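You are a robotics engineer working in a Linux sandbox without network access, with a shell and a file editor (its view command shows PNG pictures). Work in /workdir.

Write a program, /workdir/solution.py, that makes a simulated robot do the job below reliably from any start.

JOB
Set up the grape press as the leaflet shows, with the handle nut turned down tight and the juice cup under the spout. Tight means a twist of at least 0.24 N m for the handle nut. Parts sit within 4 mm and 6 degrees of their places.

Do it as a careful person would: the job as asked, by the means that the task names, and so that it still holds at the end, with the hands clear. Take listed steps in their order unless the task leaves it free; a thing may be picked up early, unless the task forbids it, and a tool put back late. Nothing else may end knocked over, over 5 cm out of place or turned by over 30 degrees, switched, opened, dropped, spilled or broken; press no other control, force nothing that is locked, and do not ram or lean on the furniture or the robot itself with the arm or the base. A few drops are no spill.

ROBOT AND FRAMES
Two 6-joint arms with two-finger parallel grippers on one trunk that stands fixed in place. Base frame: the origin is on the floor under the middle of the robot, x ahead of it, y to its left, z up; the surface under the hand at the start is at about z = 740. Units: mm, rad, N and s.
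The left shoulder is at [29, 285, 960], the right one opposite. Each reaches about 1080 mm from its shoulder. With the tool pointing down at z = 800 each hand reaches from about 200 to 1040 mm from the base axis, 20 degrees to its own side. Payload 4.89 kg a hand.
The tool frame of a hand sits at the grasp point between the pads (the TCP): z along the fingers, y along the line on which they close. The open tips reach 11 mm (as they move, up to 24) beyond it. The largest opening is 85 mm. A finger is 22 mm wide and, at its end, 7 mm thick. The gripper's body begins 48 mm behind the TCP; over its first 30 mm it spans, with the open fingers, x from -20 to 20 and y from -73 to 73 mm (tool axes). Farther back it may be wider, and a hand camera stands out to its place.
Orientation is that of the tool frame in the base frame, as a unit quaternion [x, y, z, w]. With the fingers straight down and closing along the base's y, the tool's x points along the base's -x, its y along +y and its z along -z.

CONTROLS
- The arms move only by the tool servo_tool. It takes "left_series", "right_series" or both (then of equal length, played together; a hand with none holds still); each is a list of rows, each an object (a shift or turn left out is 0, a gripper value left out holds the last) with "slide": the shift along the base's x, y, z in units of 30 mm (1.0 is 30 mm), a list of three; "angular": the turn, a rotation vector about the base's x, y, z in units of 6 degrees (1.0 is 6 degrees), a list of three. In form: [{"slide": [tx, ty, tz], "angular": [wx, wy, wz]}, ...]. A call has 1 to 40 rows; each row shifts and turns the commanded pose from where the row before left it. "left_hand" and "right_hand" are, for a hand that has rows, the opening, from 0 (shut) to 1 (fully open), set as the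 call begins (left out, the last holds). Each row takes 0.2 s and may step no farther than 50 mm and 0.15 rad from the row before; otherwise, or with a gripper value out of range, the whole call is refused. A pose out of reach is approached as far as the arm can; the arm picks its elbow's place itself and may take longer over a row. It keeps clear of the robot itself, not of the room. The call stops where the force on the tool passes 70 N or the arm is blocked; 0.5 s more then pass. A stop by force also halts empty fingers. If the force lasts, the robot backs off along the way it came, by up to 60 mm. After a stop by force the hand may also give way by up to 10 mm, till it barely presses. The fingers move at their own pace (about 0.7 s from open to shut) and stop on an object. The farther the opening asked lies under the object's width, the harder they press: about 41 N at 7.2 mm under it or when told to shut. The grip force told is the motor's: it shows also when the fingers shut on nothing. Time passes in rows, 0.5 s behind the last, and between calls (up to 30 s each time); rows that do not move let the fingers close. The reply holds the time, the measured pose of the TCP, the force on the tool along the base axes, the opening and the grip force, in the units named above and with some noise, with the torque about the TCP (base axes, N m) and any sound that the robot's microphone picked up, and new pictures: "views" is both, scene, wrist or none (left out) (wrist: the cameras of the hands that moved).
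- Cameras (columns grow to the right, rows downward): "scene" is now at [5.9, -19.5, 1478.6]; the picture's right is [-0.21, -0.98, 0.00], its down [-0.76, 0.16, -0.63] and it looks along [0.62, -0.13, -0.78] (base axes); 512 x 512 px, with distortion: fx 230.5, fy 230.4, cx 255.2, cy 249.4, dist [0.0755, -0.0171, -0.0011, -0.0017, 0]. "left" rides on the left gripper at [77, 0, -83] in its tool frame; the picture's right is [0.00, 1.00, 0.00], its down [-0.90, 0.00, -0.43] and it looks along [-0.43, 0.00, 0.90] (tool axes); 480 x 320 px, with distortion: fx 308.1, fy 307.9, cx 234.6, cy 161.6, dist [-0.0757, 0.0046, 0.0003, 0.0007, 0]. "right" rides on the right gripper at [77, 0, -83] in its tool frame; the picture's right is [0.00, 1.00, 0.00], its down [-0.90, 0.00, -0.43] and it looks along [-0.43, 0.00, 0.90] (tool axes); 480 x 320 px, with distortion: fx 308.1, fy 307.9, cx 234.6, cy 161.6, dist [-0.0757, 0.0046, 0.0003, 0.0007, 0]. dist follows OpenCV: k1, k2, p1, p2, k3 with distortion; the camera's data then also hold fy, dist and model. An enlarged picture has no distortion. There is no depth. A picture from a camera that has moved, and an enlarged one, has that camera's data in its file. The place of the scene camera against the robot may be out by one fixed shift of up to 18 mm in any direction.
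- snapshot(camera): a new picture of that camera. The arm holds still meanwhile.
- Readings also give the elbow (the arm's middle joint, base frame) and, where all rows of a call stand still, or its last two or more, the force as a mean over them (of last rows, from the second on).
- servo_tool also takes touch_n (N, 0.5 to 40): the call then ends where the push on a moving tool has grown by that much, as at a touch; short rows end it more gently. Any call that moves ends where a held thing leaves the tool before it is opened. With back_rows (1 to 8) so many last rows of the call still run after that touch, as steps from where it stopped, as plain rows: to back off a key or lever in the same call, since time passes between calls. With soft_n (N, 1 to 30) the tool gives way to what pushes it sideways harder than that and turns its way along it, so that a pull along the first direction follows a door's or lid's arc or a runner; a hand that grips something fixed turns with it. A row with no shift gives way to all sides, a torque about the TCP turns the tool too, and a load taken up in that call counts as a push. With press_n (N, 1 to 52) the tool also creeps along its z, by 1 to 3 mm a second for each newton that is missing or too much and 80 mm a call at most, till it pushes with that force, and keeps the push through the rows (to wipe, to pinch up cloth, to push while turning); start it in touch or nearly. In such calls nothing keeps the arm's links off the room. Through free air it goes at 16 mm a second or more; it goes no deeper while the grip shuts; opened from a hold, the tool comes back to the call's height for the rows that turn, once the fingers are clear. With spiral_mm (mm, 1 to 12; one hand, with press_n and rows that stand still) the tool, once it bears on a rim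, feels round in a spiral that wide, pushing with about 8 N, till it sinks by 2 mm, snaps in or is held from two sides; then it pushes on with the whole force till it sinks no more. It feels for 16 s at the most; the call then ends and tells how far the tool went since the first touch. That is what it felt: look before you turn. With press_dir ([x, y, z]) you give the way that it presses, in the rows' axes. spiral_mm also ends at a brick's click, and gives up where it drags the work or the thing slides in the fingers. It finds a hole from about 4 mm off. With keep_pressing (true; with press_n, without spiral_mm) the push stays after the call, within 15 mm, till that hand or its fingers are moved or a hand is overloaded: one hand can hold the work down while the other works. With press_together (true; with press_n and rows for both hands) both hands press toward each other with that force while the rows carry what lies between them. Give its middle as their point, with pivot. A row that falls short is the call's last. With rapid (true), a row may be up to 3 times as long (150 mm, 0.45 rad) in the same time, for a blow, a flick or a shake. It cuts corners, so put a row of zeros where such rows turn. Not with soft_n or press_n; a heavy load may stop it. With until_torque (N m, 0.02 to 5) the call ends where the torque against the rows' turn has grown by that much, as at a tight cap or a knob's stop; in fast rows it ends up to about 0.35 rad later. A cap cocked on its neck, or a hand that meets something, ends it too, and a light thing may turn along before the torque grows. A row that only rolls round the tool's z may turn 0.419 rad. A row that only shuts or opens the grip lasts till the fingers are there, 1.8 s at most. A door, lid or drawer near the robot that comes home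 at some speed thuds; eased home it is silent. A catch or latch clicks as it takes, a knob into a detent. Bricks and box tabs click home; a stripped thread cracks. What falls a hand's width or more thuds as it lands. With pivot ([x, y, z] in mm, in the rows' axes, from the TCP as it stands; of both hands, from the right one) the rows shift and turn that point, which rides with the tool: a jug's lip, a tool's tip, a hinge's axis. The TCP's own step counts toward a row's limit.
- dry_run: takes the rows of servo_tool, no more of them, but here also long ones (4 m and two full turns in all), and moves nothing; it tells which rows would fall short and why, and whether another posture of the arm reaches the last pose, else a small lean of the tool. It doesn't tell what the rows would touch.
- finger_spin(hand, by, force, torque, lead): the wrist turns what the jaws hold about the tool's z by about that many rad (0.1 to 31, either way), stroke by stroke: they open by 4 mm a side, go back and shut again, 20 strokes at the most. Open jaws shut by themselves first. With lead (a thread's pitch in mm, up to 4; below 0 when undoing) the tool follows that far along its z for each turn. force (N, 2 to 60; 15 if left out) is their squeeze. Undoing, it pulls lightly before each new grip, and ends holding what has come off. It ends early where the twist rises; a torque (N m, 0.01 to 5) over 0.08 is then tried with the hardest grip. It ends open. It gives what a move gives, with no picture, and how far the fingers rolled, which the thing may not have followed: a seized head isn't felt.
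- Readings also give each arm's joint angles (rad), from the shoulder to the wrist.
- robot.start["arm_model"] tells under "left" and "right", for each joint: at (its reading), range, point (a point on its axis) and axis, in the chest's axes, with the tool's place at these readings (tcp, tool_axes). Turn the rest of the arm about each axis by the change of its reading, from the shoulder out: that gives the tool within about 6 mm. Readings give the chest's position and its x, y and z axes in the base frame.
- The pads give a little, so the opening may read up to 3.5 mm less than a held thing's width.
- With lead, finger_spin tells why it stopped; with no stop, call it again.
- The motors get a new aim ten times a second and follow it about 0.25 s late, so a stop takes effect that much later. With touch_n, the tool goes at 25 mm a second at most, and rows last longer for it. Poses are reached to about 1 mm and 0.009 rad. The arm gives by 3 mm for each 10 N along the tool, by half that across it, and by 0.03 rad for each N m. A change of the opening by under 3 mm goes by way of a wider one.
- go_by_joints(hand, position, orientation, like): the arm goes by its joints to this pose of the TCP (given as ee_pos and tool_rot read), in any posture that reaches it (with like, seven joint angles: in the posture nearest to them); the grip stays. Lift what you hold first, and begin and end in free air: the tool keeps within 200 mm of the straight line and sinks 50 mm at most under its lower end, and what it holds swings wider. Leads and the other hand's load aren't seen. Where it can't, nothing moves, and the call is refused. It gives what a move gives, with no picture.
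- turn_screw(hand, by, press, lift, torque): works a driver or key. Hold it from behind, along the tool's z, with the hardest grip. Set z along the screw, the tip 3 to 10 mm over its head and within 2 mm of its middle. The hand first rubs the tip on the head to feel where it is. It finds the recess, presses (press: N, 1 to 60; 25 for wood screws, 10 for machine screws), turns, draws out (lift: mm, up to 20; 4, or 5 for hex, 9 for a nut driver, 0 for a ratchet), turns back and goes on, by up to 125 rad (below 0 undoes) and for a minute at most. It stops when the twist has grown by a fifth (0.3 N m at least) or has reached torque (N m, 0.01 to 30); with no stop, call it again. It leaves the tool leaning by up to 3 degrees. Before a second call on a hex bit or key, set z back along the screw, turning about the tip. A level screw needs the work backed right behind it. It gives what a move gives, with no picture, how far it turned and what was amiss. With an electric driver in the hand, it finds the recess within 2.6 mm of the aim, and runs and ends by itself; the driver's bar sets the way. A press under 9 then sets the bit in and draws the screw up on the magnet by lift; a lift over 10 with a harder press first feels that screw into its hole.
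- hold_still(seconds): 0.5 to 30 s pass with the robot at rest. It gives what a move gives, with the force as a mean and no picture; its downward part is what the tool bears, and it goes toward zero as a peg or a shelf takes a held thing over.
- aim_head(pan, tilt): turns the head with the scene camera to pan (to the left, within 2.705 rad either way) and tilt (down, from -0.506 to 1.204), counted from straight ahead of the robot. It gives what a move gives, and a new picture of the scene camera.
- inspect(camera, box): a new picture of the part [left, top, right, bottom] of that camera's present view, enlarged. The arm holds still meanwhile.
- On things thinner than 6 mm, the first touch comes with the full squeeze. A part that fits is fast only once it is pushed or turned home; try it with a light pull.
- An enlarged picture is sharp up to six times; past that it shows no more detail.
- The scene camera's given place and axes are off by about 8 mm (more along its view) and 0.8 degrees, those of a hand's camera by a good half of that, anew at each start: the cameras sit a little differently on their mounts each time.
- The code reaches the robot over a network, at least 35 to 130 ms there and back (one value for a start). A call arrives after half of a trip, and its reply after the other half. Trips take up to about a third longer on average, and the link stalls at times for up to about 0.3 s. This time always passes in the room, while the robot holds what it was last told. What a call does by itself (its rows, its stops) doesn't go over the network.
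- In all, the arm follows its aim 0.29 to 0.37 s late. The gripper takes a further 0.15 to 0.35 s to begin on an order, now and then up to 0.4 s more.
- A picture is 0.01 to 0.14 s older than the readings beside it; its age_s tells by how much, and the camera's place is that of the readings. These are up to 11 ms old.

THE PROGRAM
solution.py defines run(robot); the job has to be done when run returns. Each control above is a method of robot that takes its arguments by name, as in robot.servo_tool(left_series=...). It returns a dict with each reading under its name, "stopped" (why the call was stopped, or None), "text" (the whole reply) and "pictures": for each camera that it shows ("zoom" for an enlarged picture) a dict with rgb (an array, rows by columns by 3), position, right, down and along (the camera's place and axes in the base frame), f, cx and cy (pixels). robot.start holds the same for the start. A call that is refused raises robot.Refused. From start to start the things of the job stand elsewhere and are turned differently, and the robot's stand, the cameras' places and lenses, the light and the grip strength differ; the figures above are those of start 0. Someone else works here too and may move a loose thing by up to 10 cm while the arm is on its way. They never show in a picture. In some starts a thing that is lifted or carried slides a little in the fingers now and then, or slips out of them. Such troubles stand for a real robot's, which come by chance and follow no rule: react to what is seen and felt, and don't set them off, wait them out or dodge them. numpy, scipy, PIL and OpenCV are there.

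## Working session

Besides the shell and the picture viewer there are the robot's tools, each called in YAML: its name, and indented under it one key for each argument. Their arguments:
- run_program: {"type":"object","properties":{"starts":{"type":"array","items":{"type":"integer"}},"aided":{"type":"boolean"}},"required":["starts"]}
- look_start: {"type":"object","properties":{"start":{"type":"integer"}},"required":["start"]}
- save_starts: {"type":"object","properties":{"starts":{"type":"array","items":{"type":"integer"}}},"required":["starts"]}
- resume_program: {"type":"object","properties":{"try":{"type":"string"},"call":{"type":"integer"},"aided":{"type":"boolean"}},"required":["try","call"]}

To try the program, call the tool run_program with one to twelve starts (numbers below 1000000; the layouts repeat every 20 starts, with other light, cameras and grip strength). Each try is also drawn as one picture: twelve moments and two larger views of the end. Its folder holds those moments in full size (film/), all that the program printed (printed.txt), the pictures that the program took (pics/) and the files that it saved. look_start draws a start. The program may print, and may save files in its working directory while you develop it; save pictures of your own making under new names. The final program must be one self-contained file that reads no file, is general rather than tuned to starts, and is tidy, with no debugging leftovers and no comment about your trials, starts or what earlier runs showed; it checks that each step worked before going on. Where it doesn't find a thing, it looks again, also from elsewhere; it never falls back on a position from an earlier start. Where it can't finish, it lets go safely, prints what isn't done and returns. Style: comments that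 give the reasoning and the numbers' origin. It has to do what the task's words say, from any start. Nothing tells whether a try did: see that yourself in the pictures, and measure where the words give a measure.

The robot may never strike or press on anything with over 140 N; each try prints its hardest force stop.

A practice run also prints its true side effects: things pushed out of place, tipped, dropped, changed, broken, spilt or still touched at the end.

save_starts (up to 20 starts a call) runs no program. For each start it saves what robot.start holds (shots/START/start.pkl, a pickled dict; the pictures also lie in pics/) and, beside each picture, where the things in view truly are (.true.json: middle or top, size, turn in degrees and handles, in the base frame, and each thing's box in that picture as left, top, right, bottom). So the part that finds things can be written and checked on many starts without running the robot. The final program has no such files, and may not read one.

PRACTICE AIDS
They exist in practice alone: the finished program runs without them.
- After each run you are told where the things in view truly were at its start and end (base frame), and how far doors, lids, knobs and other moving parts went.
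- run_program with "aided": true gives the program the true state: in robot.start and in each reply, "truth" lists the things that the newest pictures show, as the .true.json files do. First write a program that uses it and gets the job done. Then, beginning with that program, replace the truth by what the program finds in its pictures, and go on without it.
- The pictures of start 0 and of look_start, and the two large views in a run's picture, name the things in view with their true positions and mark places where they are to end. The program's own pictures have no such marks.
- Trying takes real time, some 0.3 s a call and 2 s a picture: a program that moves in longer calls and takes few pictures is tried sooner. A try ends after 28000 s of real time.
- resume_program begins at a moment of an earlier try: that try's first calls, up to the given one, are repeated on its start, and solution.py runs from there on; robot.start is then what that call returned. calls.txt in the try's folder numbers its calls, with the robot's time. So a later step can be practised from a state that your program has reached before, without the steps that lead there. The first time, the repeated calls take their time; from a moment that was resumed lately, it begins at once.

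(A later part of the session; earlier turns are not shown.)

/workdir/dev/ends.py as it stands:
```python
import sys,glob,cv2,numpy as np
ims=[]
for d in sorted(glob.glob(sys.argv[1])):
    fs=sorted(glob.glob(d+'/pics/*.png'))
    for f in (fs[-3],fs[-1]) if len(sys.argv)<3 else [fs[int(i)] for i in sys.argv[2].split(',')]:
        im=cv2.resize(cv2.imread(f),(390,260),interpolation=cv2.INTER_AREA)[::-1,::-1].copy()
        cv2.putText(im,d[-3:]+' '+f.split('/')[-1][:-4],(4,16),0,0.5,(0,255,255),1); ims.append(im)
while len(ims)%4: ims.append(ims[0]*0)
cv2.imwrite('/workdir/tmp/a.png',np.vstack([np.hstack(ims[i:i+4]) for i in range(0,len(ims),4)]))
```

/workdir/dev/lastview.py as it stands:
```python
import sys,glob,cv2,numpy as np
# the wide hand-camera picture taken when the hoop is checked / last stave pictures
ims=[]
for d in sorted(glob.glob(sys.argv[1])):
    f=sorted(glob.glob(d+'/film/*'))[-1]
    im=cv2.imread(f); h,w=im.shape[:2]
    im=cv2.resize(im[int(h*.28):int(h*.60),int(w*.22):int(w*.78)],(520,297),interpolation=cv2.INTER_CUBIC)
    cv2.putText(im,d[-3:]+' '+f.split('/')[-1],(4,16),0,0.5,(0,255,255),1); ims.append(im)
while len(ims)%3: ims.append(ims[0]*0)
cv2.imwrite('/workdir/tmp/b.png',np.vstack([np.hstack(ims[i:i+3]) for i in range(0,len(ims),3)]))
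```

View /workdir/tmp/b.png

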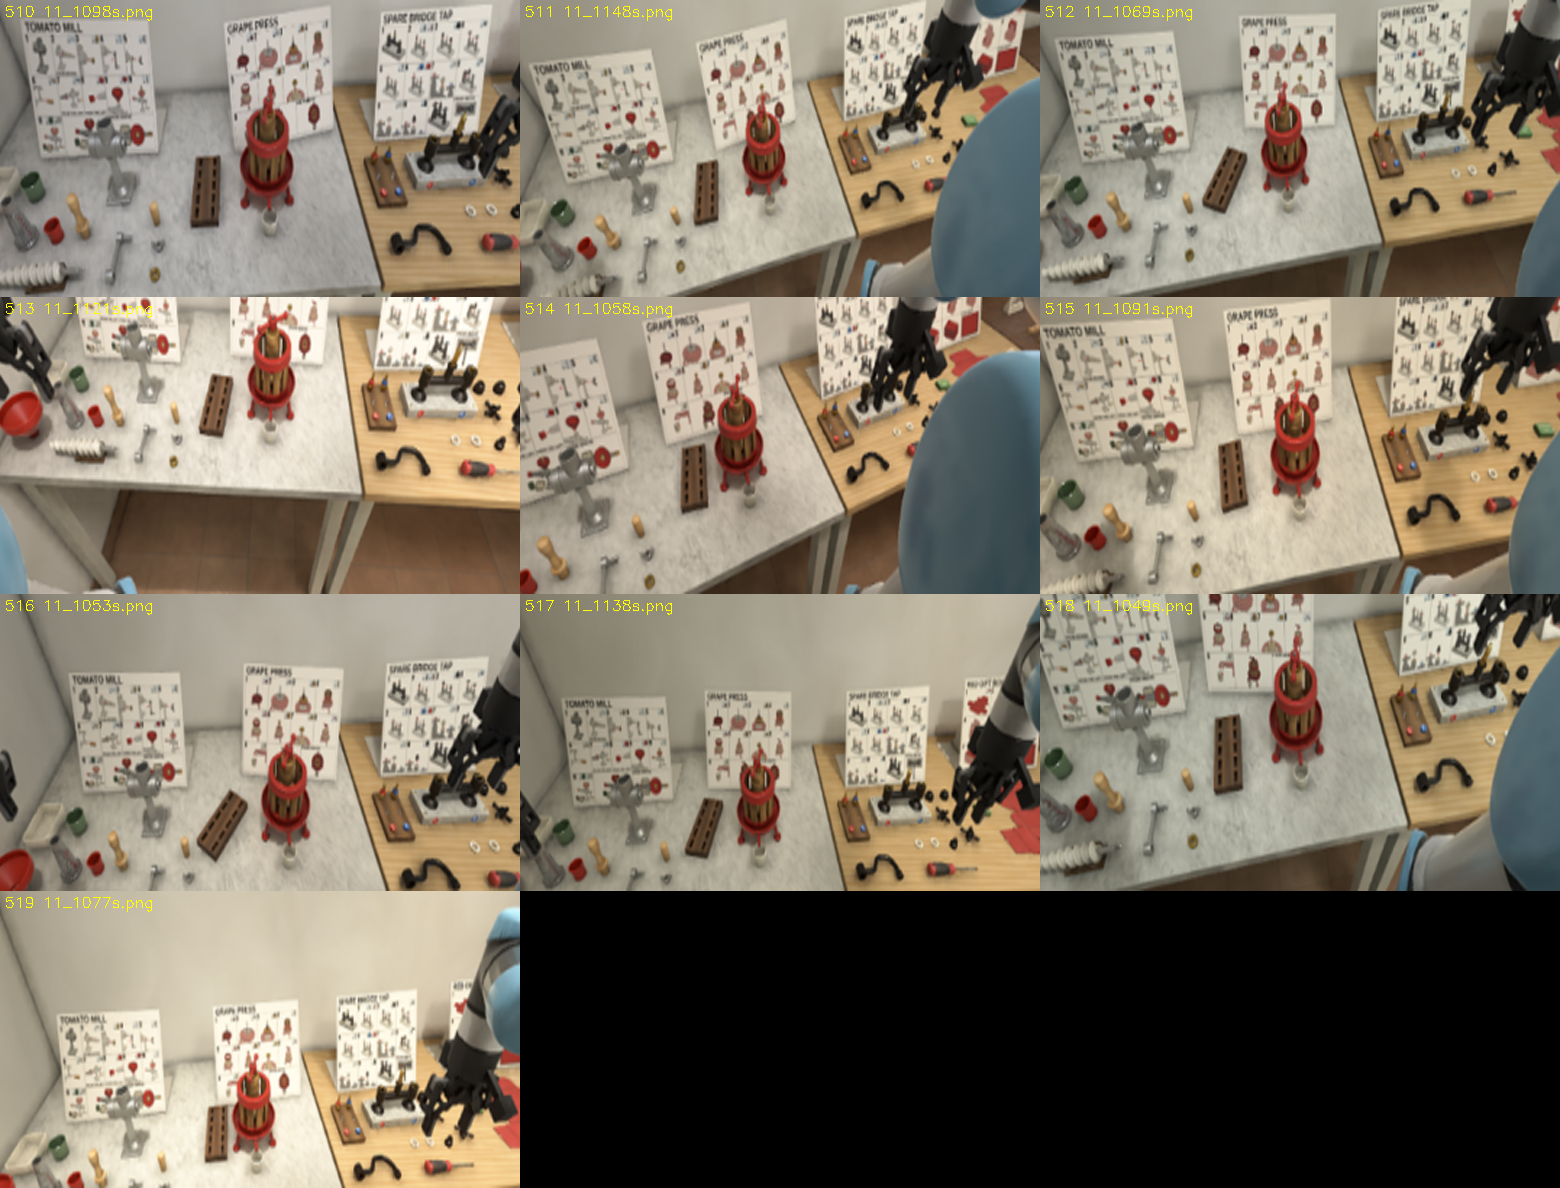

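run_program:
  starts: [500,501,502,503,504,505,506,507,508,509]

```text
start 500: the program ran to its end; ended at 1110 s after 506 calls; force stops 0; side effects: none; picture: runs/052_start500/film.png
truly, at the start (base frame, mm): strainer disc middle [539.0, 150.0, 752.0], turned 64.0 degrees; pressing plate middle [605.0, -351.0, 771.0], turned 125.0 degrees; oak spacer middle [515.0, 2.0, 755.0], turned -73.0 degrees; oak spacer middle [544.0, -83.0, 755.0], turned 8.0 degrees; thrust washer middle [571.0, -145.0, 744.0], turned 97.0 degrees; oak stave middle [670.0, 207.0, 801.0], turned 174.0 degrees; oak stave middle [710.0, 203.0, 801.0], turned 174.0 degrees; oak stave middle [750.0, 198.0, 801.0], turned 174.0 degrees; oak stave middle [790.0, 194.0, 801.0], turned 174.0 degrees; oak stave middle [830.0, 190.0, 801.0], turned 174.0 degrees; oak stave middle [665.0, 155.0, 801.0], turned 174.0 degrees; oak stave middle [705.0, 151.0, 801.0], turned 174.0 degrees; oak stave middle [744.0, 147.0, 801.0], turned 174.0 degrees; oak stave middle [784.0, 143.0, 801.0], turned 174.0 degrees; oak stave middle [824.0, 138.0, 801.0], turned 174.0 degrees; basket hoop middle [758.0, -279.0, 751.0], turned 90.0 degrees
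truly, at the end (base frame, mm): strainer disc middle [731.0, -90.0, 812.0], turned 56.0 degrees; pressing plate middle [730.0, -89.0, 855.0], turned 144.0 degrees; oak spacer middle [731.0, -90.0, 901.0], turned -84.0 degrees; oak spacer middle [729.0, -90.0, 931.0], turned 17.0 degrees; oak stave middle [765.0, -138.0, 855.0], turned -144.0 degrees; oak stave middle [695.0, -43.0, 855.0], turned -144.0 degrees; oak stave middle [730.0, -149.0, 855.0], turned 180.0 degrees; oak stave middle [730.0, -31.0, 855.0], turned 180.0 degrees; oak stave middle [695.0, -138.0, 855.0], turned 144.0 degrees; oak stave middle [786.0, -108.0, 855.0], turned -108.0 degrees; oak stave middle [674.0, -72.0, 855.0], turned -108.0 degrees; oak stave middle [786.0, -72.0, 855.0], turned 108.0 degrees; oak stave middle [674.0, -108.0, 855.0], turned 108.0 degrees; oak stave middle [765.0, -43.0, 855.0], turned 144.0 degrees; basket hoop middle [730.0, -91.0, 901.0], turned 105.0 degrees; juice cup middle [604.0, -90.0, 761.0], turned 91.0 degrees
strainer disc: it is not where it was seen
The handle nut holds 0.58 N m.
The press is set up.

start 501: the program ran to its end; ended at 1047 s after 469 calls; force stops 0; side effects: none; picture: runs/052_start501/film.png
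truly, at the start (base frame, mm): strainer disc middle [604.0, 145.0, 752.0], turned -153.0 degrees; pressing plate middle [657.0, -289.0, 771.0], turned -162.0 degrees; oak spacer middle [597.0, 33.0, 755.0], turned 86.0 degrees; oak spacer middle [591.0, -61.0, 755.0], turned -63.0 degrees; thrust washer middle [536.0, -143.0, 744.0], turned -21.0 degrees; oak stave middle [708.0, 114.0, 801.0], turned -170.0 degrees; oak stave middle [748.0, 121.0, 801.0], turned -170.0 degrees; oak stave middle [787.0, 128.0, 801.0], turned -170.0 degrees; oak stave middle [827.0, 134.0, 801.0], turned -170.0 degrees; oak stave middle [866.0, 141.0, 801.0], turned -170.0 degrees; oak stave middle [717.0, 63.0, 801.0], turned -170.0 degrees; oak stave middle [756.0, 70.0, 801.0], turned -170.0 degrees; oak stave middle [796.0, 76.0, 801.0], turned -170.0 degrees; oak stave middle [835.0, 83.0, 801.0], turned -170.0 degrees; oak stave middle [875.0, 90.0, 801.0], turned -170.0 degrees; basket hoop middle [812.0, -323.0, 751.0], turned 87.0 degrees
truly, at the end (base frame, mm): strainer disc middle [780.0, -90.0, 812.0], turned -173.0 degrees; pressing plate middle [781.0, -90.0, 855.0], turned -157.0 degrees; oak spacer middle [780.0, -89.0, 931.0], turned 60.0 degrees; oak spacer middle [780.0, -90.0, 901.0], turned -63.0 degrees; oak stave middle [815.0, -138.0, 855.0], turned -144.0 degrees; oak stave middle [724.0, -72.0, 855.0], turned -108.0 degrees; oak stave middle [780.0, -149.0, 855.0], turned 180.0 degrees; oak stave middle [724.0, -108.0, 855.0], turned 108.0 degrees; oak stave middle [814.0, -43.0, 855.0], turned 144.0 degrees; oak stave middle [836.0, -109.0, 855.0], turned -108.0 degrees; oak stave middle [836.0, -72.0, 855.0], turned 108.0 degrees; oak stave middle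 [745.0, -42.0, 855.0], turned -145.0 degrees; oak stave middle [780.0, -32.0, 855.0], turned 180.0 degrees; oak stave middle [745.0, -137.0, 855.0], turned 144.0 degrees; basket hoop middle [779.0, -92.0, 902.0], turned 103.0 degrees; juice cup middle [655.0, -90.0, 761.0], turned -162.0 degrees
pressing plate: it is not where it was seen
The handle nut holds 0.57 N m.
The press is set up.

start 502: the program ran to its end; ended at 1084 s after 478 calls; force stops 0; side effects: none; picture: runs/052_start502/film.png
truly, at the start (base frame, mm): strainer disc middle [637.0, 72.0, 752.0], turned 80.0 degrees; pressing plate middle [714.0, -305.0, 771.0], turned 94.0 degrees; oak spacer middle [832.0, 212.0, 755.0], turned -140.0 degrees; oak spacer middle [617.0, -34.0, 755.0], turned 75.0 degrees; thrust washer middle [628.0, -352.0, 744.0], turned 4.0 degrees; oak stave middle [743.0, 140.0, 801.0], turned 177.0 degrees; oak stave middle [783.0, 139.0, 801.0], turned 177.0 degrees; oak stave middle [822.0, 137.0, 801.0], turned 177.0 degrees; oak stave middle [862.0, 135.0, 801.0], turned 177.0 degrees; oak stave middle [902.0, 133.0, 801.0], turned 177.0 degrees; oak stave middle [740.0, 88.0, 801.0], turned 177.0 degrees; oak stave middle [780.0, 87.0, 801.0], turned 177.0 degrees; oak stave middle [820.0, 85.0, 801.0], turned 177.0 degrees; oak stave middle [860.0, 83.0, 801.0], turned 177.0 degrees; oak stave middle [900.0, 81.0, 801.0], turned 177.0 degrees; basket hoop middle [884.0, -286.0, 751.0], turned 82.0 degrees
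truly, at the end (base frame, mm): pressing plate middle [829.0, -90.0, 855.0], turned 95.0 degrees; oak spacer middle [831.0, -90.0, 931.0], turned -169.0 degrees; oak spacer middle [830.0, -90.0, 901.0], turned 65.0 degrees; oak stave middle [886.0, -108.0, 855.0], turned -108.0 degrees; oak stave middle [885.0, -72.0, 855.0], turned 108.0 degrees; oak stave middle [796.0, -42.0, 855.0], turned -144.0 degrees; oak stave middle [795.0, -138.0, 855.0], turned 144.0 degrees; oak stave middle [865.0, -138.0, 855.0], turned -144.0 degrees; oak stave middle [774.0, -72.0, 855.0], turned -108.0 degrees; oak stave middle [830.0, -149.0, 855.0], turned 180.0 degrees; oak stave middle [774.0, -108.0, 855.0], turned 108.0 degrees; oak stave middle [864.0, -43.0, 855.0], turned 144.0 degrees; basket hoop middle [828.0, -90.0, 901.0], turned 89.0 degrees; juice cup middle [704.0, -90.0, 761.0], turned 91.0 degrees; handle nut middle [830.0, -90.0, 965.0], turned -21.0 degrees; white worm middle [620.0, 576.0, 766.0], turned 90.0 degrees
The handle nut holds 0.68 N m.
The press is set up.

start 503: the program ran to its end; ended at 1031 s after 475 calls; force stops 0; side effects: none; picture: runs/052_start503/film.png
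truly, at the start (base frame, mm): strainer disc middle [469.0, 17.0, 752.0], turned -142.0 degrees; pressing plate middle [540.0, -433.0, 771.0], turned -92.0 degrees; oak spacer middle [707.0, 98.0, 755.0], turned 153.0 degrees; oak spacer middle [454.0, -136.0, 755.0], turned 25.0 degrees; thrust washer middle [454.0, -228.0, 744.0], turned 125.0 degrees; oak stave middle [613.0, 1.0, 801.0], turned -174.0 degrees; oak stave middle [653.0, 6.0, 801.0], turned -174.0 degrees; oak stave middle [692.0, 10.0, 801.0], turned -174.0 degrees; oak stave middle [732.0, 14.0, 801.0], turned -174.0 degrees; oak stave middle [772.0, 19.0, 801.0], turned -174.0 degrees; oak stave middle [618.0, -50.0, 801.0], turned -174.0 degrees; oak stave middle [658.0, -46.0, 801.0], turned -174.0 degrees; oak stave middle [698.0, -42.0, 801.0], turned -174.0 degrees; oak stave middle [738.0, -37.0, 801.0], turned -174.0 degrees; oak stave middle [778.0, -33.0, 801.0], turned -174.0 degrees; basket hoop middle [706.0, -421.0, 751.0], turned 87.0 degrees
truly, at the end (base frame, mm): strainer disc middle [680.0, -189.0, 812.0], turned -161.0 degrees; pressing plate middle [681.0, -190.0, 855.0], turned -63.0 degrees; oak spacer middle [680.0, -190.0, 931.0], turned 152.0 degrees; oak spacer middle [681.0, -190.0, 901.0], turned 15.0 degrees; thrust washer middle [679.0, -190.0, 950.0], turned 125.0 degrees; oak stave middle [736.0, -172.0, 855.0], turned 108.0 degrees; oak stave middle [736.0, -208.0, 855.0], turned -108.0 degrees; oak stave middle [645.0, -237.0, 855.0], turned 144.0 degrees; oak stave middle [715.0, -237.0, 855.0], turned -144.0 degrees; oak stave middle [680.0, -249.0, 855.0], turned 180.0 degrees; oak stave middle [624.0, -208.0, 855.0], turned 108.0 degrees; oak stave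 middle [624.0, -172.0, 855.0], turned -108.0 degrees; oak stave middle [714.0, -143.0, 855.0], turned 144.0 degrees; oak stave middle [646.0, -142.0, 855.0], turned -144.0 degrees; oak stave middle [680.0, -132.0, 855.0], turned 180.0 degrees; basket hoop middle [679.0, -191.0, 901.0], turned 104.0 degrees
The handle nut holds 0.60 N m.
The press is set up.

start 504: the program ran to its end; ended at 1044 s after 482 calls; force stops 0; side effects: none; picture: runs/052_start504/film.png
truly, at the start (base frame, mm): strainer disc middle [474.0, 211.0, 752.0], turned -153.0 degrees; pressing plate middle [555.0, -265.0, 771.0], turned 90.0 degrees; oak spacer middle [473.0, 97.0, 755.0], turned 84.0 degrees; oak spacer middle [441.0, 19.0, 755.0], turned 91.0 degrees; thrust washer middle [502.0, -117.0, 744.0], turned -164.0 degrees; oak stave middle [603.0, 267.0, 801.0], turned 167.0 degrees; oak stave middle [642.0, 258.0, 801.0], turned 167.0 degrees; oak stave middle [681.0, 249.0, 801.0], turned 167.0 degrees; oak stave middle [720.0, 240.0, 801.0], turned 167.0 degrees; oak stave middle [759.0, 231.0, 801.0], turned 167.0 degrees; oak stave middle [591.0, 216.0, 801.0], turned 167.0 degrees; oak stave middle [630.0, 207.0, 801.0], turned 167.0 degrees; oak stave middle [669.0, 198.0, 801.0], turned 167.0 degrees; oak stave middle [708.0, 189.0, 801.0], turned 167.0 degrees; oak stave middle [747.0, 181.0, 801.0], turned 167.0 degrees; basket hoop middle [715.0, -259.0, 751.0], turned -159.0 degrees
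truly, at the end (base frame, mm): pressing plate middle [680.0, -40.0, 855.0], turned 106.0 degrees; oak spacer middle [680.0, -40.0, 931.0], turned 63.0 degrees; oak spacer middle [679.0, -40.0, 901.0], turned 70.0 degrees; oak stave middle [715.0, -88.0, 855.0], turned -144.0 degrees; oak stave middle [645.0, 8.0, 855.0], turned -144.0 degrees; oak stave middle [624.0, -58.0, 855.0], turned 108.0 degrees; oak stave middle [680.0, -99.0, 855.0], turned -180.0 degrees; oak stave middle [646.0, -88.0, 855.0], turned 144.0 degrees; oak stave middle [736.0, -58.0, 855.0], turned -108.0 degrees; oak stave middle [624.0, -22.0, 855.0], turned -108.0 degrees; oak stave middle [736.0, -22.0, 855.0], turned -72.0 degrees; oak stave middle [680.0, 19.0, 855.0], turned -180.0 degrees; oak stave middle [714.0, 8.0, 855.0], turned 144.0 degrees; basket hoop middle [680.0, -41.0, 901.0], turned -140.0 degrees; juice cup middle [555.0, -40.0, 761.0], turned 48.0 degrees; handle nut middle [680.0, -40.0, 965.0], turned 164.0 degrees
The handle nut holds 0.60 N m.
The press is set up.

start 505: the program ran to its end; ended at 1141 s after 489 calls; force stops 0; side effects: none; picture: runs/052_start505/film.png
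truly, at the start (base frame, mm): strainer disc middle [634.0, 219.0, 752.0], turned 103.0 degrees; pressing plate middle [705.0, -265.0, 771.0], turned 90.0 degrees; oak spacer middle [629.0, 115.0, 755.0], turned 72.0 degrees; oak spacer middle [608.0, -10.0, 755.0], turned 155.0 degrees; thrust washer middle [626.0, -82.0, 744.0], turned 147.0 degrees; oak stave middle [750.0, 213.0, 801.0], turned 168.0 degrees; oak stave middle [789.0, 205.0, 801.0], turned 168.0 degrees; oak stave middle [828.0, 196.0, 801.0], turned 168.0 degrees; oak stave middle [867.0, 188.0, 801.0], turned 168.0 degrees; oak stave middle [906.0, 180.0, 801.0], turned 168.0 degrees; oak stave middle [739.0, 162.0, 801.0], turned 168.0 degrees; oak stave middle [778.0, 154.0, 801.0], turned 168.0 degrees; oak stave middle [817.0, 145.0, 801.0], turned 168.0 degrees; oak stave middle [856.0, 137.0, 801.0], turned 168.0 degrees; oak stave middle [895.0, 129.0, 801.0], turned 168.0 degrees; basket hoop middle [863.0, -245.0, 751.0], turned 108.0 degrees
truly, at the end (base frame, mm): pressing plate middle [830.0, -41.0, 855.0], turned 113.0 degrees; oak spacer middle [829.0, -40.0, 931.0], turned 62.0 degrees; oak spacer middle [830.0, -41.0, 901.0], turned 145.0 degrees; oak stave middle [886.0, -58.0, 855.0], turned -108.0 degrees; oak stave middle [774.0, -22.0, 855.0], turned 72.0 degrees; oak stave middle [796.0, 8.0, 855.0], turned -144.0 degrees; oak stave middle [865.0, 7.0, 855.0], turned 144.0 degrees; oak stave middle [796.0, -88.0, 855.0], turned 144.0 degrees; oak stave middle [864.0, -88.0, 855.0], turned -144.0 degrees; oak stave middle [886.0, -22.0, 855.0], turned 108.0 degrees; oak stave middle [830.0, -99.0, 855.0], turned 0.0 degrees; oak stave middle [774.0, -58.0, 855.0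], turned 108.0 degrees; basket hoop middle [829.0, -40.0, 901.0], turned 121.0 degrees; juice cup middle [705.0, -39.0, 761.0], turned 52.0 degrees; handle nut middle [830.0, -40.0, 965.0], turned -18.0 degrees; swan spout middle [645.0, -512.0, 753.0], turned 153.0 degrees
oak stave: the fingers have closed on less than they held
oak stave: it lay at [705. -38. 745.], tipped by 90 degrees
The handle nut holds 0.66 N m.
The press is set up.

start 506: the program ran to its end; ended at 1041 s after 463 calls; force stops 0; side effects: none; picture: runs/052_start506/film.png
truly, at the start (base frame, mm): strainer disc middle [503.0, 263.0, 752.0], turned 91.0 degrees; pressing plate middle [607.0, -216.0, 771.0], turned 106.0 degrees; oak spacer middle [509.0, 126.0, 755.0], turned -17.0 degrees; oak spacer middle [551.0, 41.0, 755.0], turned 90.0 degrees; thrust washer middle [520.0, -33.0, 744.0], turned -55.0 degrees; oak stave middle [624.0, 282.0, 801.0], turned -173.0 degrees; oak stave middle [663.0, 287.0, 801.0], turned -173.0 degrees; oak stave middle [703.0, 292.0, 801.0], turned -173.0 degrees; oak stave middle [743.0, 296.0, 801.0], turned -173.0 degrees; oak stave middle [782.0, 301.0, 801.0], turned -173.0 degrees; oak stave middle [630.0, 231.0, 801.0], turned -173.0 degrees; oak stave middle [669.0, 235.0, 801.0], turned -173.0 degrees; oak stave middle [709.0, 240.0, 801.0], turned -173.0 degrees; oak stave middle [749.0, 245.0, 801.0], turned -173.0 degrees; oak stave middle [789.0, 249.0, 801.0], turned -173.0 degrees; basket hoop middle [759.0, -190.0, 751.0], turned 96.0 degrees
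truly, at the end (base frame, mm): pressing plate middle [729.0, 10.0, 855.0], turned 126.0 degrees; oak spacer middle [730.0, 10.0, 901.0], turned -17.0 degrees; oak spacer middle [730.0, 10.0, 931.0], turned 99.0 degrees; thrust washer middle [730.0, 10.0, 950.0], turned -45.0 degrees; oak stave middle [674.0, 28.0, 855.0], turned -108.0 degrees; oak stave middle [674.0, -8.0, 855.0], turned 108.0 degrees; oak stave middle [730.0, -49.0, 855.0], turned -180.0 degrees; oak stave middle [765.0, 57.0, 855.0], turned 144.0 degrees; oak stave middle [764.0, -38.0, 855.0], turned -144.0 degrees; oak stave middle [696.0, 58.0, 855.0], turned -144.0 degrees; oak stave middle [786.0, 28.0, 855.0], turned 108.0 degrees; oak stave middle [730.0, 69.0, 855.0], turned 180.0 degrees; oak stave middle [696.0, -38.0, 855.0], turned 144.0 degrees; basket hoop middle [729.0, 9.0, 901.0], turned 73.0 degrees; juice cup middle [605.0, 11.0, 761.0], turned 135.0 degrees; handle nut middle [730.0, 10.0, 965.0], turned 117.0 degrees
The handle nut holds 0.80 N m.
The press is set up.

start 507: the program ran to its end; ended at 1156 s after 516 calls; force stops 0; side effects: none; picture: runs/052_start507/film.png
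truly, at the start (base frame, mm): strainer disc middle [590.0, 104.0, 752.0], turned 77.0 degrees; pressing plate middle [659.0, -381.0, 771.0], turned 98.0 degrees; oak spacer middle [611.0, -63.0, 755.0], turned 96.0 degrees; oak spacer middle [542.0, -76.0, 755.0], turned -91.0 degrees; thrust washer middle [598.0, -192.0, 744.0], turned 112.0 degrees; oak stave middle [701.0, 125.0, 801.0], turned -163.0 degrees; oak stave middle [740.0, 137.0, 801.0], turned -163.0 degrees; oak stave middle [778.0, 148.0, 801.0], turned -163.0 degrees; oak stave middle [816.0, 160.0, 801.0], turned -163.0 degrees; oak stave middle [855.0, 171.0, 801.0], turned -163.0 degrees; oak stave middle [716.0, 75.0, 801.0], turned -163.0 degrees; oak stave middle [755.0, 87.0, 801.0], turned -163.0 degrees; oak stave middle [793.0, 98.0, 801.0], turned -163.0 degrees; oak stave middle [831.0, 110.0, 801.0], turned -163.0 degrees; oak stave middle [870.0, 121.0, 801.0], turned -163.0 degrees; basket hoop middle [845.0, -354.0, 751.0], turned 92.0 degrees
truly, at the end (base frame, mm): strainer disc middle [781.0, -140.0, 812.0], turned 66.0 degrees; pressing plate middle [780.0, -139.0, 855.0], turned 118.0 degrees; oak spacer middle [780.0, -139.0, 931.0], turned 64.0 degrees; oak spacer middle [780.0, -140.0, 901.0], turned -101.0 degrees; thrust washer middle [779.0, -140.0, 950.0], turned 112.0 degrees; oak stave middle [815.0, -188.0, 855.0], turned -144.0 degrees; oak stave middle [780.0, -199.0, 855.0], turned -180.0 degrees; oak stave middle [724.0, -122.0, 855.0], turned -108.0 degrees; oak stave middle [724.0, -158.0, 855.0], turned 108.0 degrees; oak stave middle [814.0, -92.0, 855.0], turned 144.0 degrees; oak stave middle [836.0, -121.0, 855.0], turned 108.0 degrees; oak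 stave middle [745.0, -92.0, 855.0], turned -144.0 degrees; oak stave middle [780.0, -81.0, 855.0], turned -180.0 degrees; oak stave middle [745.0, -187.0, 855.0], turned 144.0 degrees; basket hoop middle [780.0, -140.0, 901.0], turned 96.0 degrees; juice cup middle [654.0, -140.0, 761.0], turned 91.0 degrees
strainer disc: the fingers shut to 0 mm, not to 24 mm
oak spacer: the fingers have closed on less than they held
The handle nut holds 0.62 N m.
The press is set up.

start 508: the program ran to its end; ended at 1106 s after 475 calls; force stops 0; side effects: none; picture: runs/052_start508/film.png
truly, at the start (base frame, mm): strainer disc middle [653.0, 214.0, 752.0], turned 174.0 degrees; pressing plate middle [708.0, -287.0, 771.0], turned 78.0 degrees; oak spacer middle [656.0, 108.0, 755.0], turned -178.0 degrees; oak spacer middle [611.0, 36.0, 755.0], turned -69.0 degrees; thrust washer middle [668.0, -84.0, 744.0], turned 111.0 degrees; oak stave middle [762.0, 168.0, 801.0], turned -168.0 degrees; oak stave middle [802.0, 176.0, 801.0], turned -168.0 degrees; oak stave middle [841.0, 184.0, 801.0], turned -168.0 degrees; oak stave middle [880.0, 192.0, 801.0], turned -168.0 degrees; oak stave middle [919.0, 200.0, 801.0], turned -168.0 degrees; oak stave middle [773.0, 117.0, 801.0], turned -168.0 degrees; oak stave middle [812.0, 125.0, 801.0], turned -168.0 degrees; oak stave middle [851.0, 133.0, 801.0], turned -168.0 degrees; oak stave middle [890.0, 141.0, 801.0], turned -168.0 degrees; oak stave middle [930.0, 150.0, 801.0], turned -168.0 degrees; basket hoop middle [879.0, -256.0, 751.0], turned 99.0 degrees
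truly, at the end (base frame, mm): pressing plate middle [830.0, -39.0, 855.0], turned 97.0 degrees; oak spacer middle [830.0, -39.0, 931.0], turned 172.0 degrees; oak spacer middle [831.0, -40.0, 901.0], turned -79.0 degrees; oak stave middle [865.0, -87.0, 855.0], turned -144.0 degrees; oak stave middle [774.0, -22.0, 855.0], turned -108.0 degrees; oak stave middle [830.0, -99.0, 855.0], turned -180.0 degrees; oak stave middle [774.0, -58.0, 855.0], turned 108.0 degrees; oak stave middle [864.0, 8.0, 855.0], turned 144.0 degrees; oak stave middle [886.0, -58.0, 855.0], turned -108.0 degrees; oak stave middle [886.0, -21.0, 855.0], turned 108.0 degrees; oak stave middle [795.0, 8.0, 855.0], turned -144.0 degrees; oak stave middle [830.0, 19.0, 855.0], turned -180.0 degrees; oak stave middle [795.0, -88.0, 855.0], turned 144.0 degrees; basket hoop middle [829.0, -40.0, 901.0], turned 115.0 degrees; juice cup middle [704.0, -40.0, 761.0], turned 116.0 degrees; handle nut middle [830.0, -40.0, 965.0], turned 161.0 degrees
The handle nut holds 0.69 N m.
The press is set up.

start 509: the program ran to its end; ended at 1030 s after 473 calls; force stops 0; side effects: none; picture: runs/052_start509/film.png
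truly, at the start (base frame, mm): strainer disc middle [530.0, 169.0, 752.0], turned 102.0 degrees; pressing plate middle [579.0, -322.0, 771.0], turned 91.0 degrees; oak spacer middle [544.0, -74.0, 755.0], turned -178.0 degrees; oak spacer middle [533.0, -2.0, 755.0], turned -14.0 degrees; thrust washer middle [492.0, -149.0, 744.0], turned 87.0 degrees; oak stave middle [647.0, 110.0, 801.0], turned -167.0 degrees; oak stave middle [686.0, 119.0, 801.0], turned -167.0 degrees; oak stave middle [725.0, 128.0, 801.0], turned -167.0 degrees; oak stave middle [764.0, 136.0, 801.0], turned -167.0 degrees; oak stave middle [803.0, 145.0, 801.0], turned -167.0 degrees; oak stave middle [658.0, 59.0, 801.0], turned -167.0 degrees; oak stave middle [697.0, 68.0, 801.0], turned -167.0 degrees; oak stave middle [736.0, 77.0, 801.0], turned -167.0 degrees; oak stave middle [775.0, 86.0, 801.0], turned -167.0 degrees; oak stave middle [814.0, 94.0, 801.0], turned -167.0 degrees; basket hoop middle [746.0, -298.0, 751.0], turned -106.0 degrees
truly, at the end (base frame, mm): strainer disc middle [730.0, -90.0, 812.0], turned 61.0 degrees; pressing plate middle [730.0, -91.0, 855.0], turned 107.0 degrees; oak spacer middle [731.0, -90.0, 931.0], turned -178.0 degrees; oak spacer middle [730.0, -91.0, 901.0], turned -64.0 degrees; thrust washer middle [731.0, -90.0, 950.0], turned 106.0 degrees; oak stave middle [765.0, -138.0, 855.0], turned -144.0 degrees; oak stave middle [674.0, -72.0, 855.0], turned -108.0 degrees; oak stave middle [786.0, -72.0, 855.0], turned 108.0 degrees; oak stave middle [730.0, -149.0, 855.0], turned -180.0 degrees; oak stave middle [765.0, -43.0, 855.0], turned 144.0 degrees; oak stave middle [786.0, -108.0, 855.0], turned -108.0 degrees; oak stave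 middle [695.0, -43.0, 855.0], turned -144.0 degrees; oak stave middle [674.0, -108.0, 855.0], turned 108.0 degrees; oak stave middle [730.0, -31.0, 855.0], turned 180.0 degrees; oak stave middle [695.0, -138.0, 855.0], turned 145.0 degrees; basket hoop middle [729.0, -91.0, 901.0], turned -87.0 degrees
The handle nut holds 0.66 N m.
The press is set up.
```

```bash
cd /workdir; md5sum solution.py runs/052_start509/solution.py runs/051_start510/solution.py; python dev/ends.py 'runs/052_start*'; python dev/lastview.py 'runs/052_start*'; awk 'length>100' solution.py; grep -nE "open\(|pickle|truth|trace|start [0-9]|trial" solution.py; grep -h "holds" runs/05[12]_start*/printed.txt | sort | sed -n '1p;$p'; grep -hvE "holds|is set up" runs/05[12]_start*/printed.txt | sort | uniq -c
```

```text
a70bb0521b093ac0c1083a2cdf29add3  solution.py
a70bb0521b093ac0c1083a2cdf29add3  runs/052_start509/solution.py
a70bb0521b093ac0c1083a2cdf29add3  runs/051_start510/solution.py
The handle nut holds 0.56 N m.
The handle nut holds 0.80 N m.
      3 oak spacer: the fingers have closed on less than they held
      1 oak stave: it lay at [705. -38. 745.], tipped by 90 degrees
      1 oak stave: the fingers have closed on less than they held
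      1 pressing plate: it is not where it was seen
      1 strainer disc: it is not where it was seen
      1 strainer disc: the fingers have closed on less than they held
      2 strainer disc: the fingers shut to 0 mm, not to 24 mm
```

View /workdir/tmp/a.png

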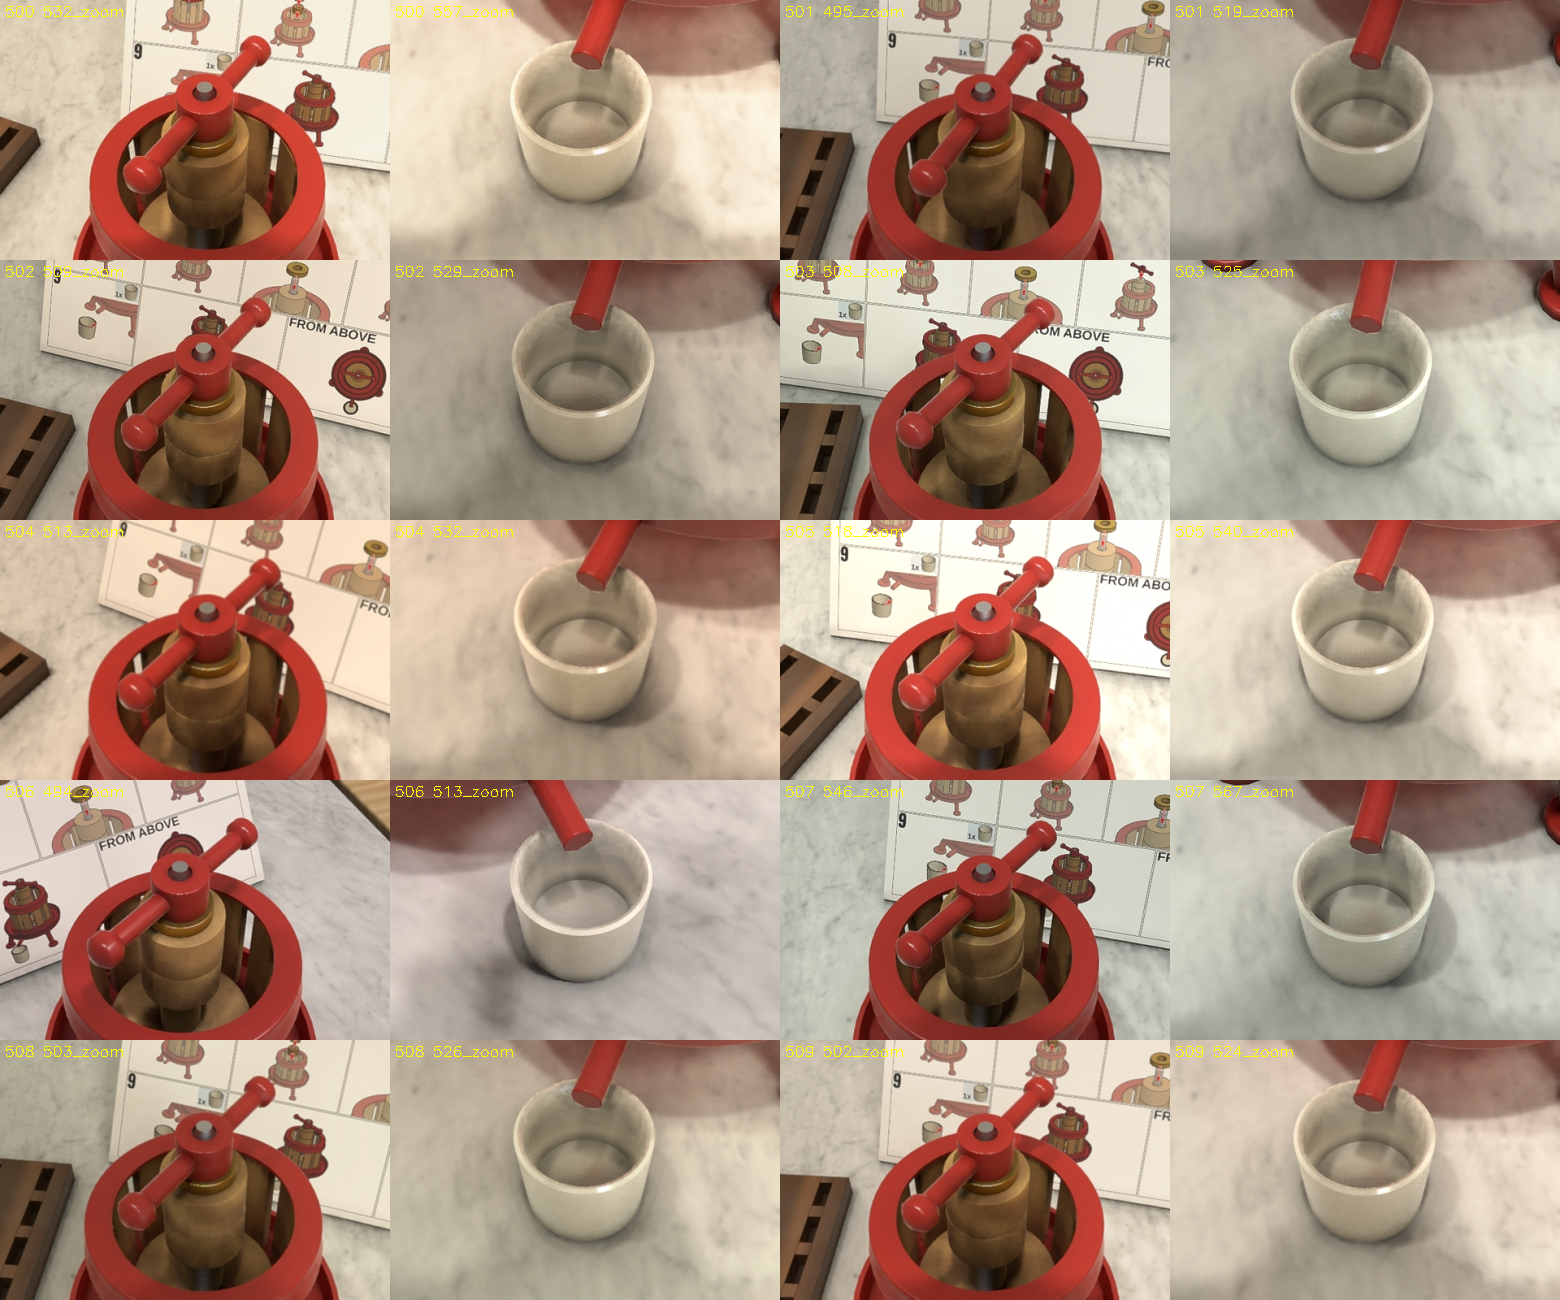

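View /workdir/tmp/b.png

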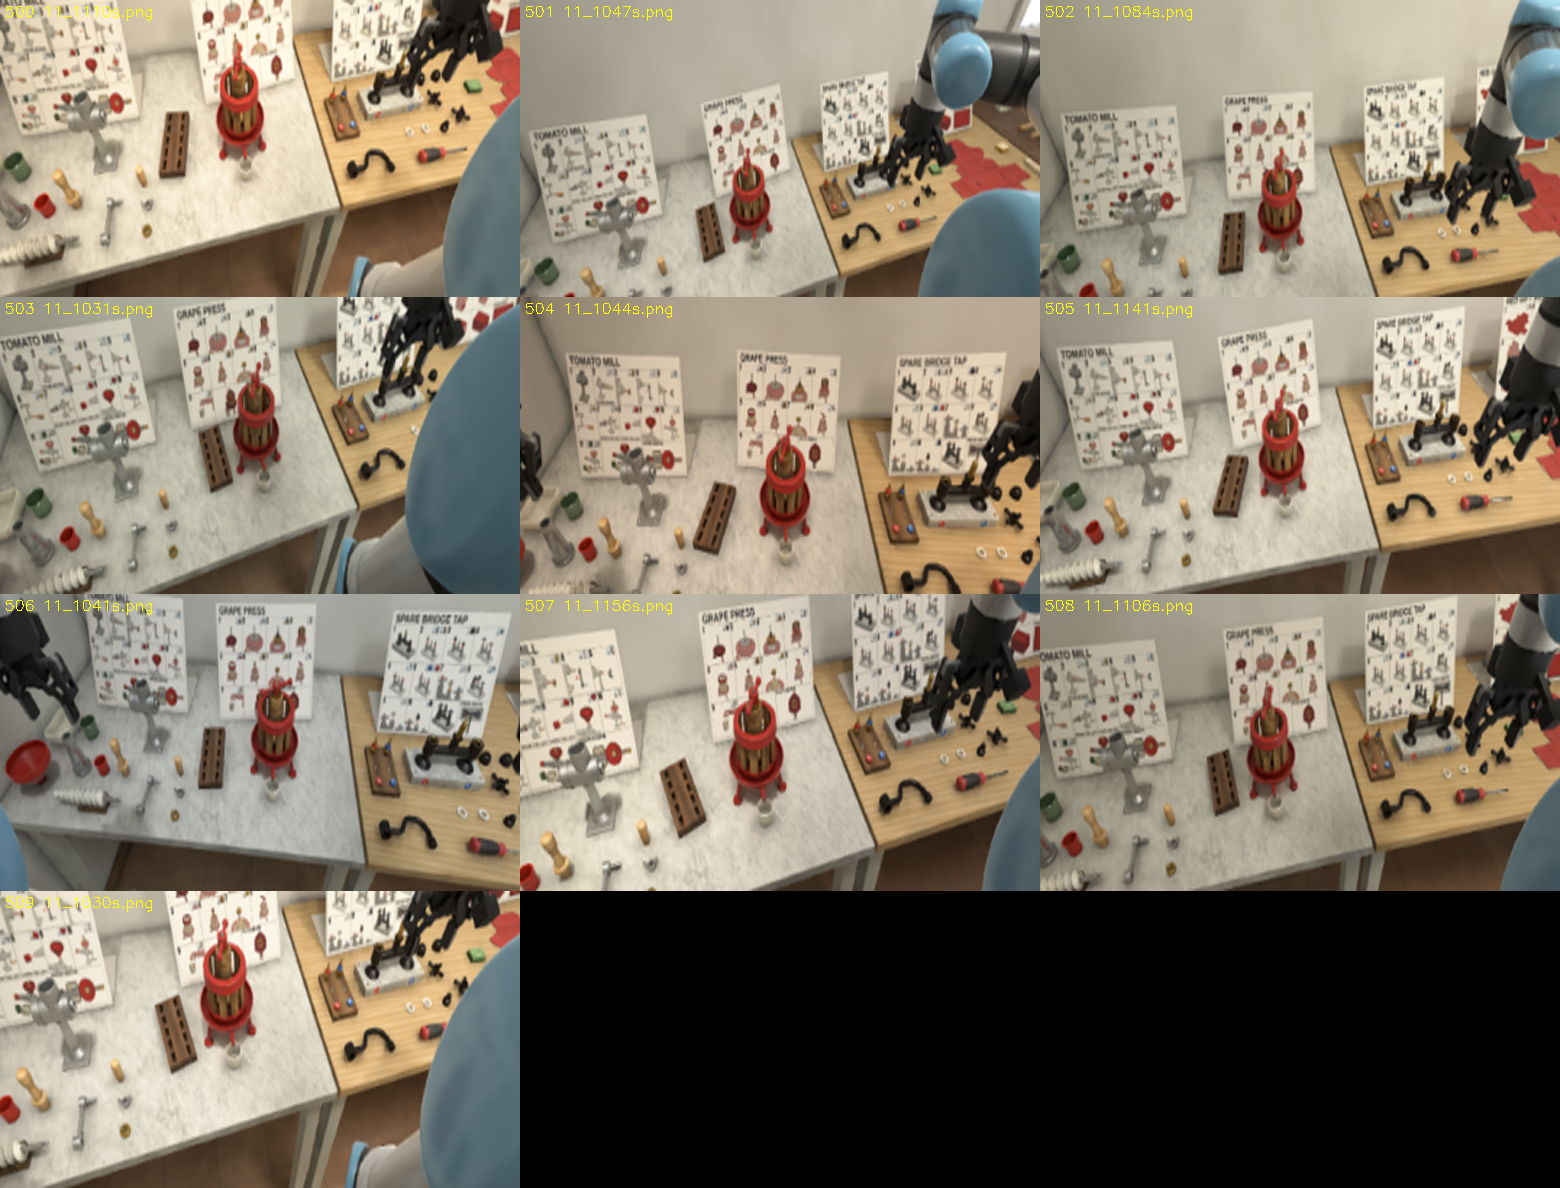

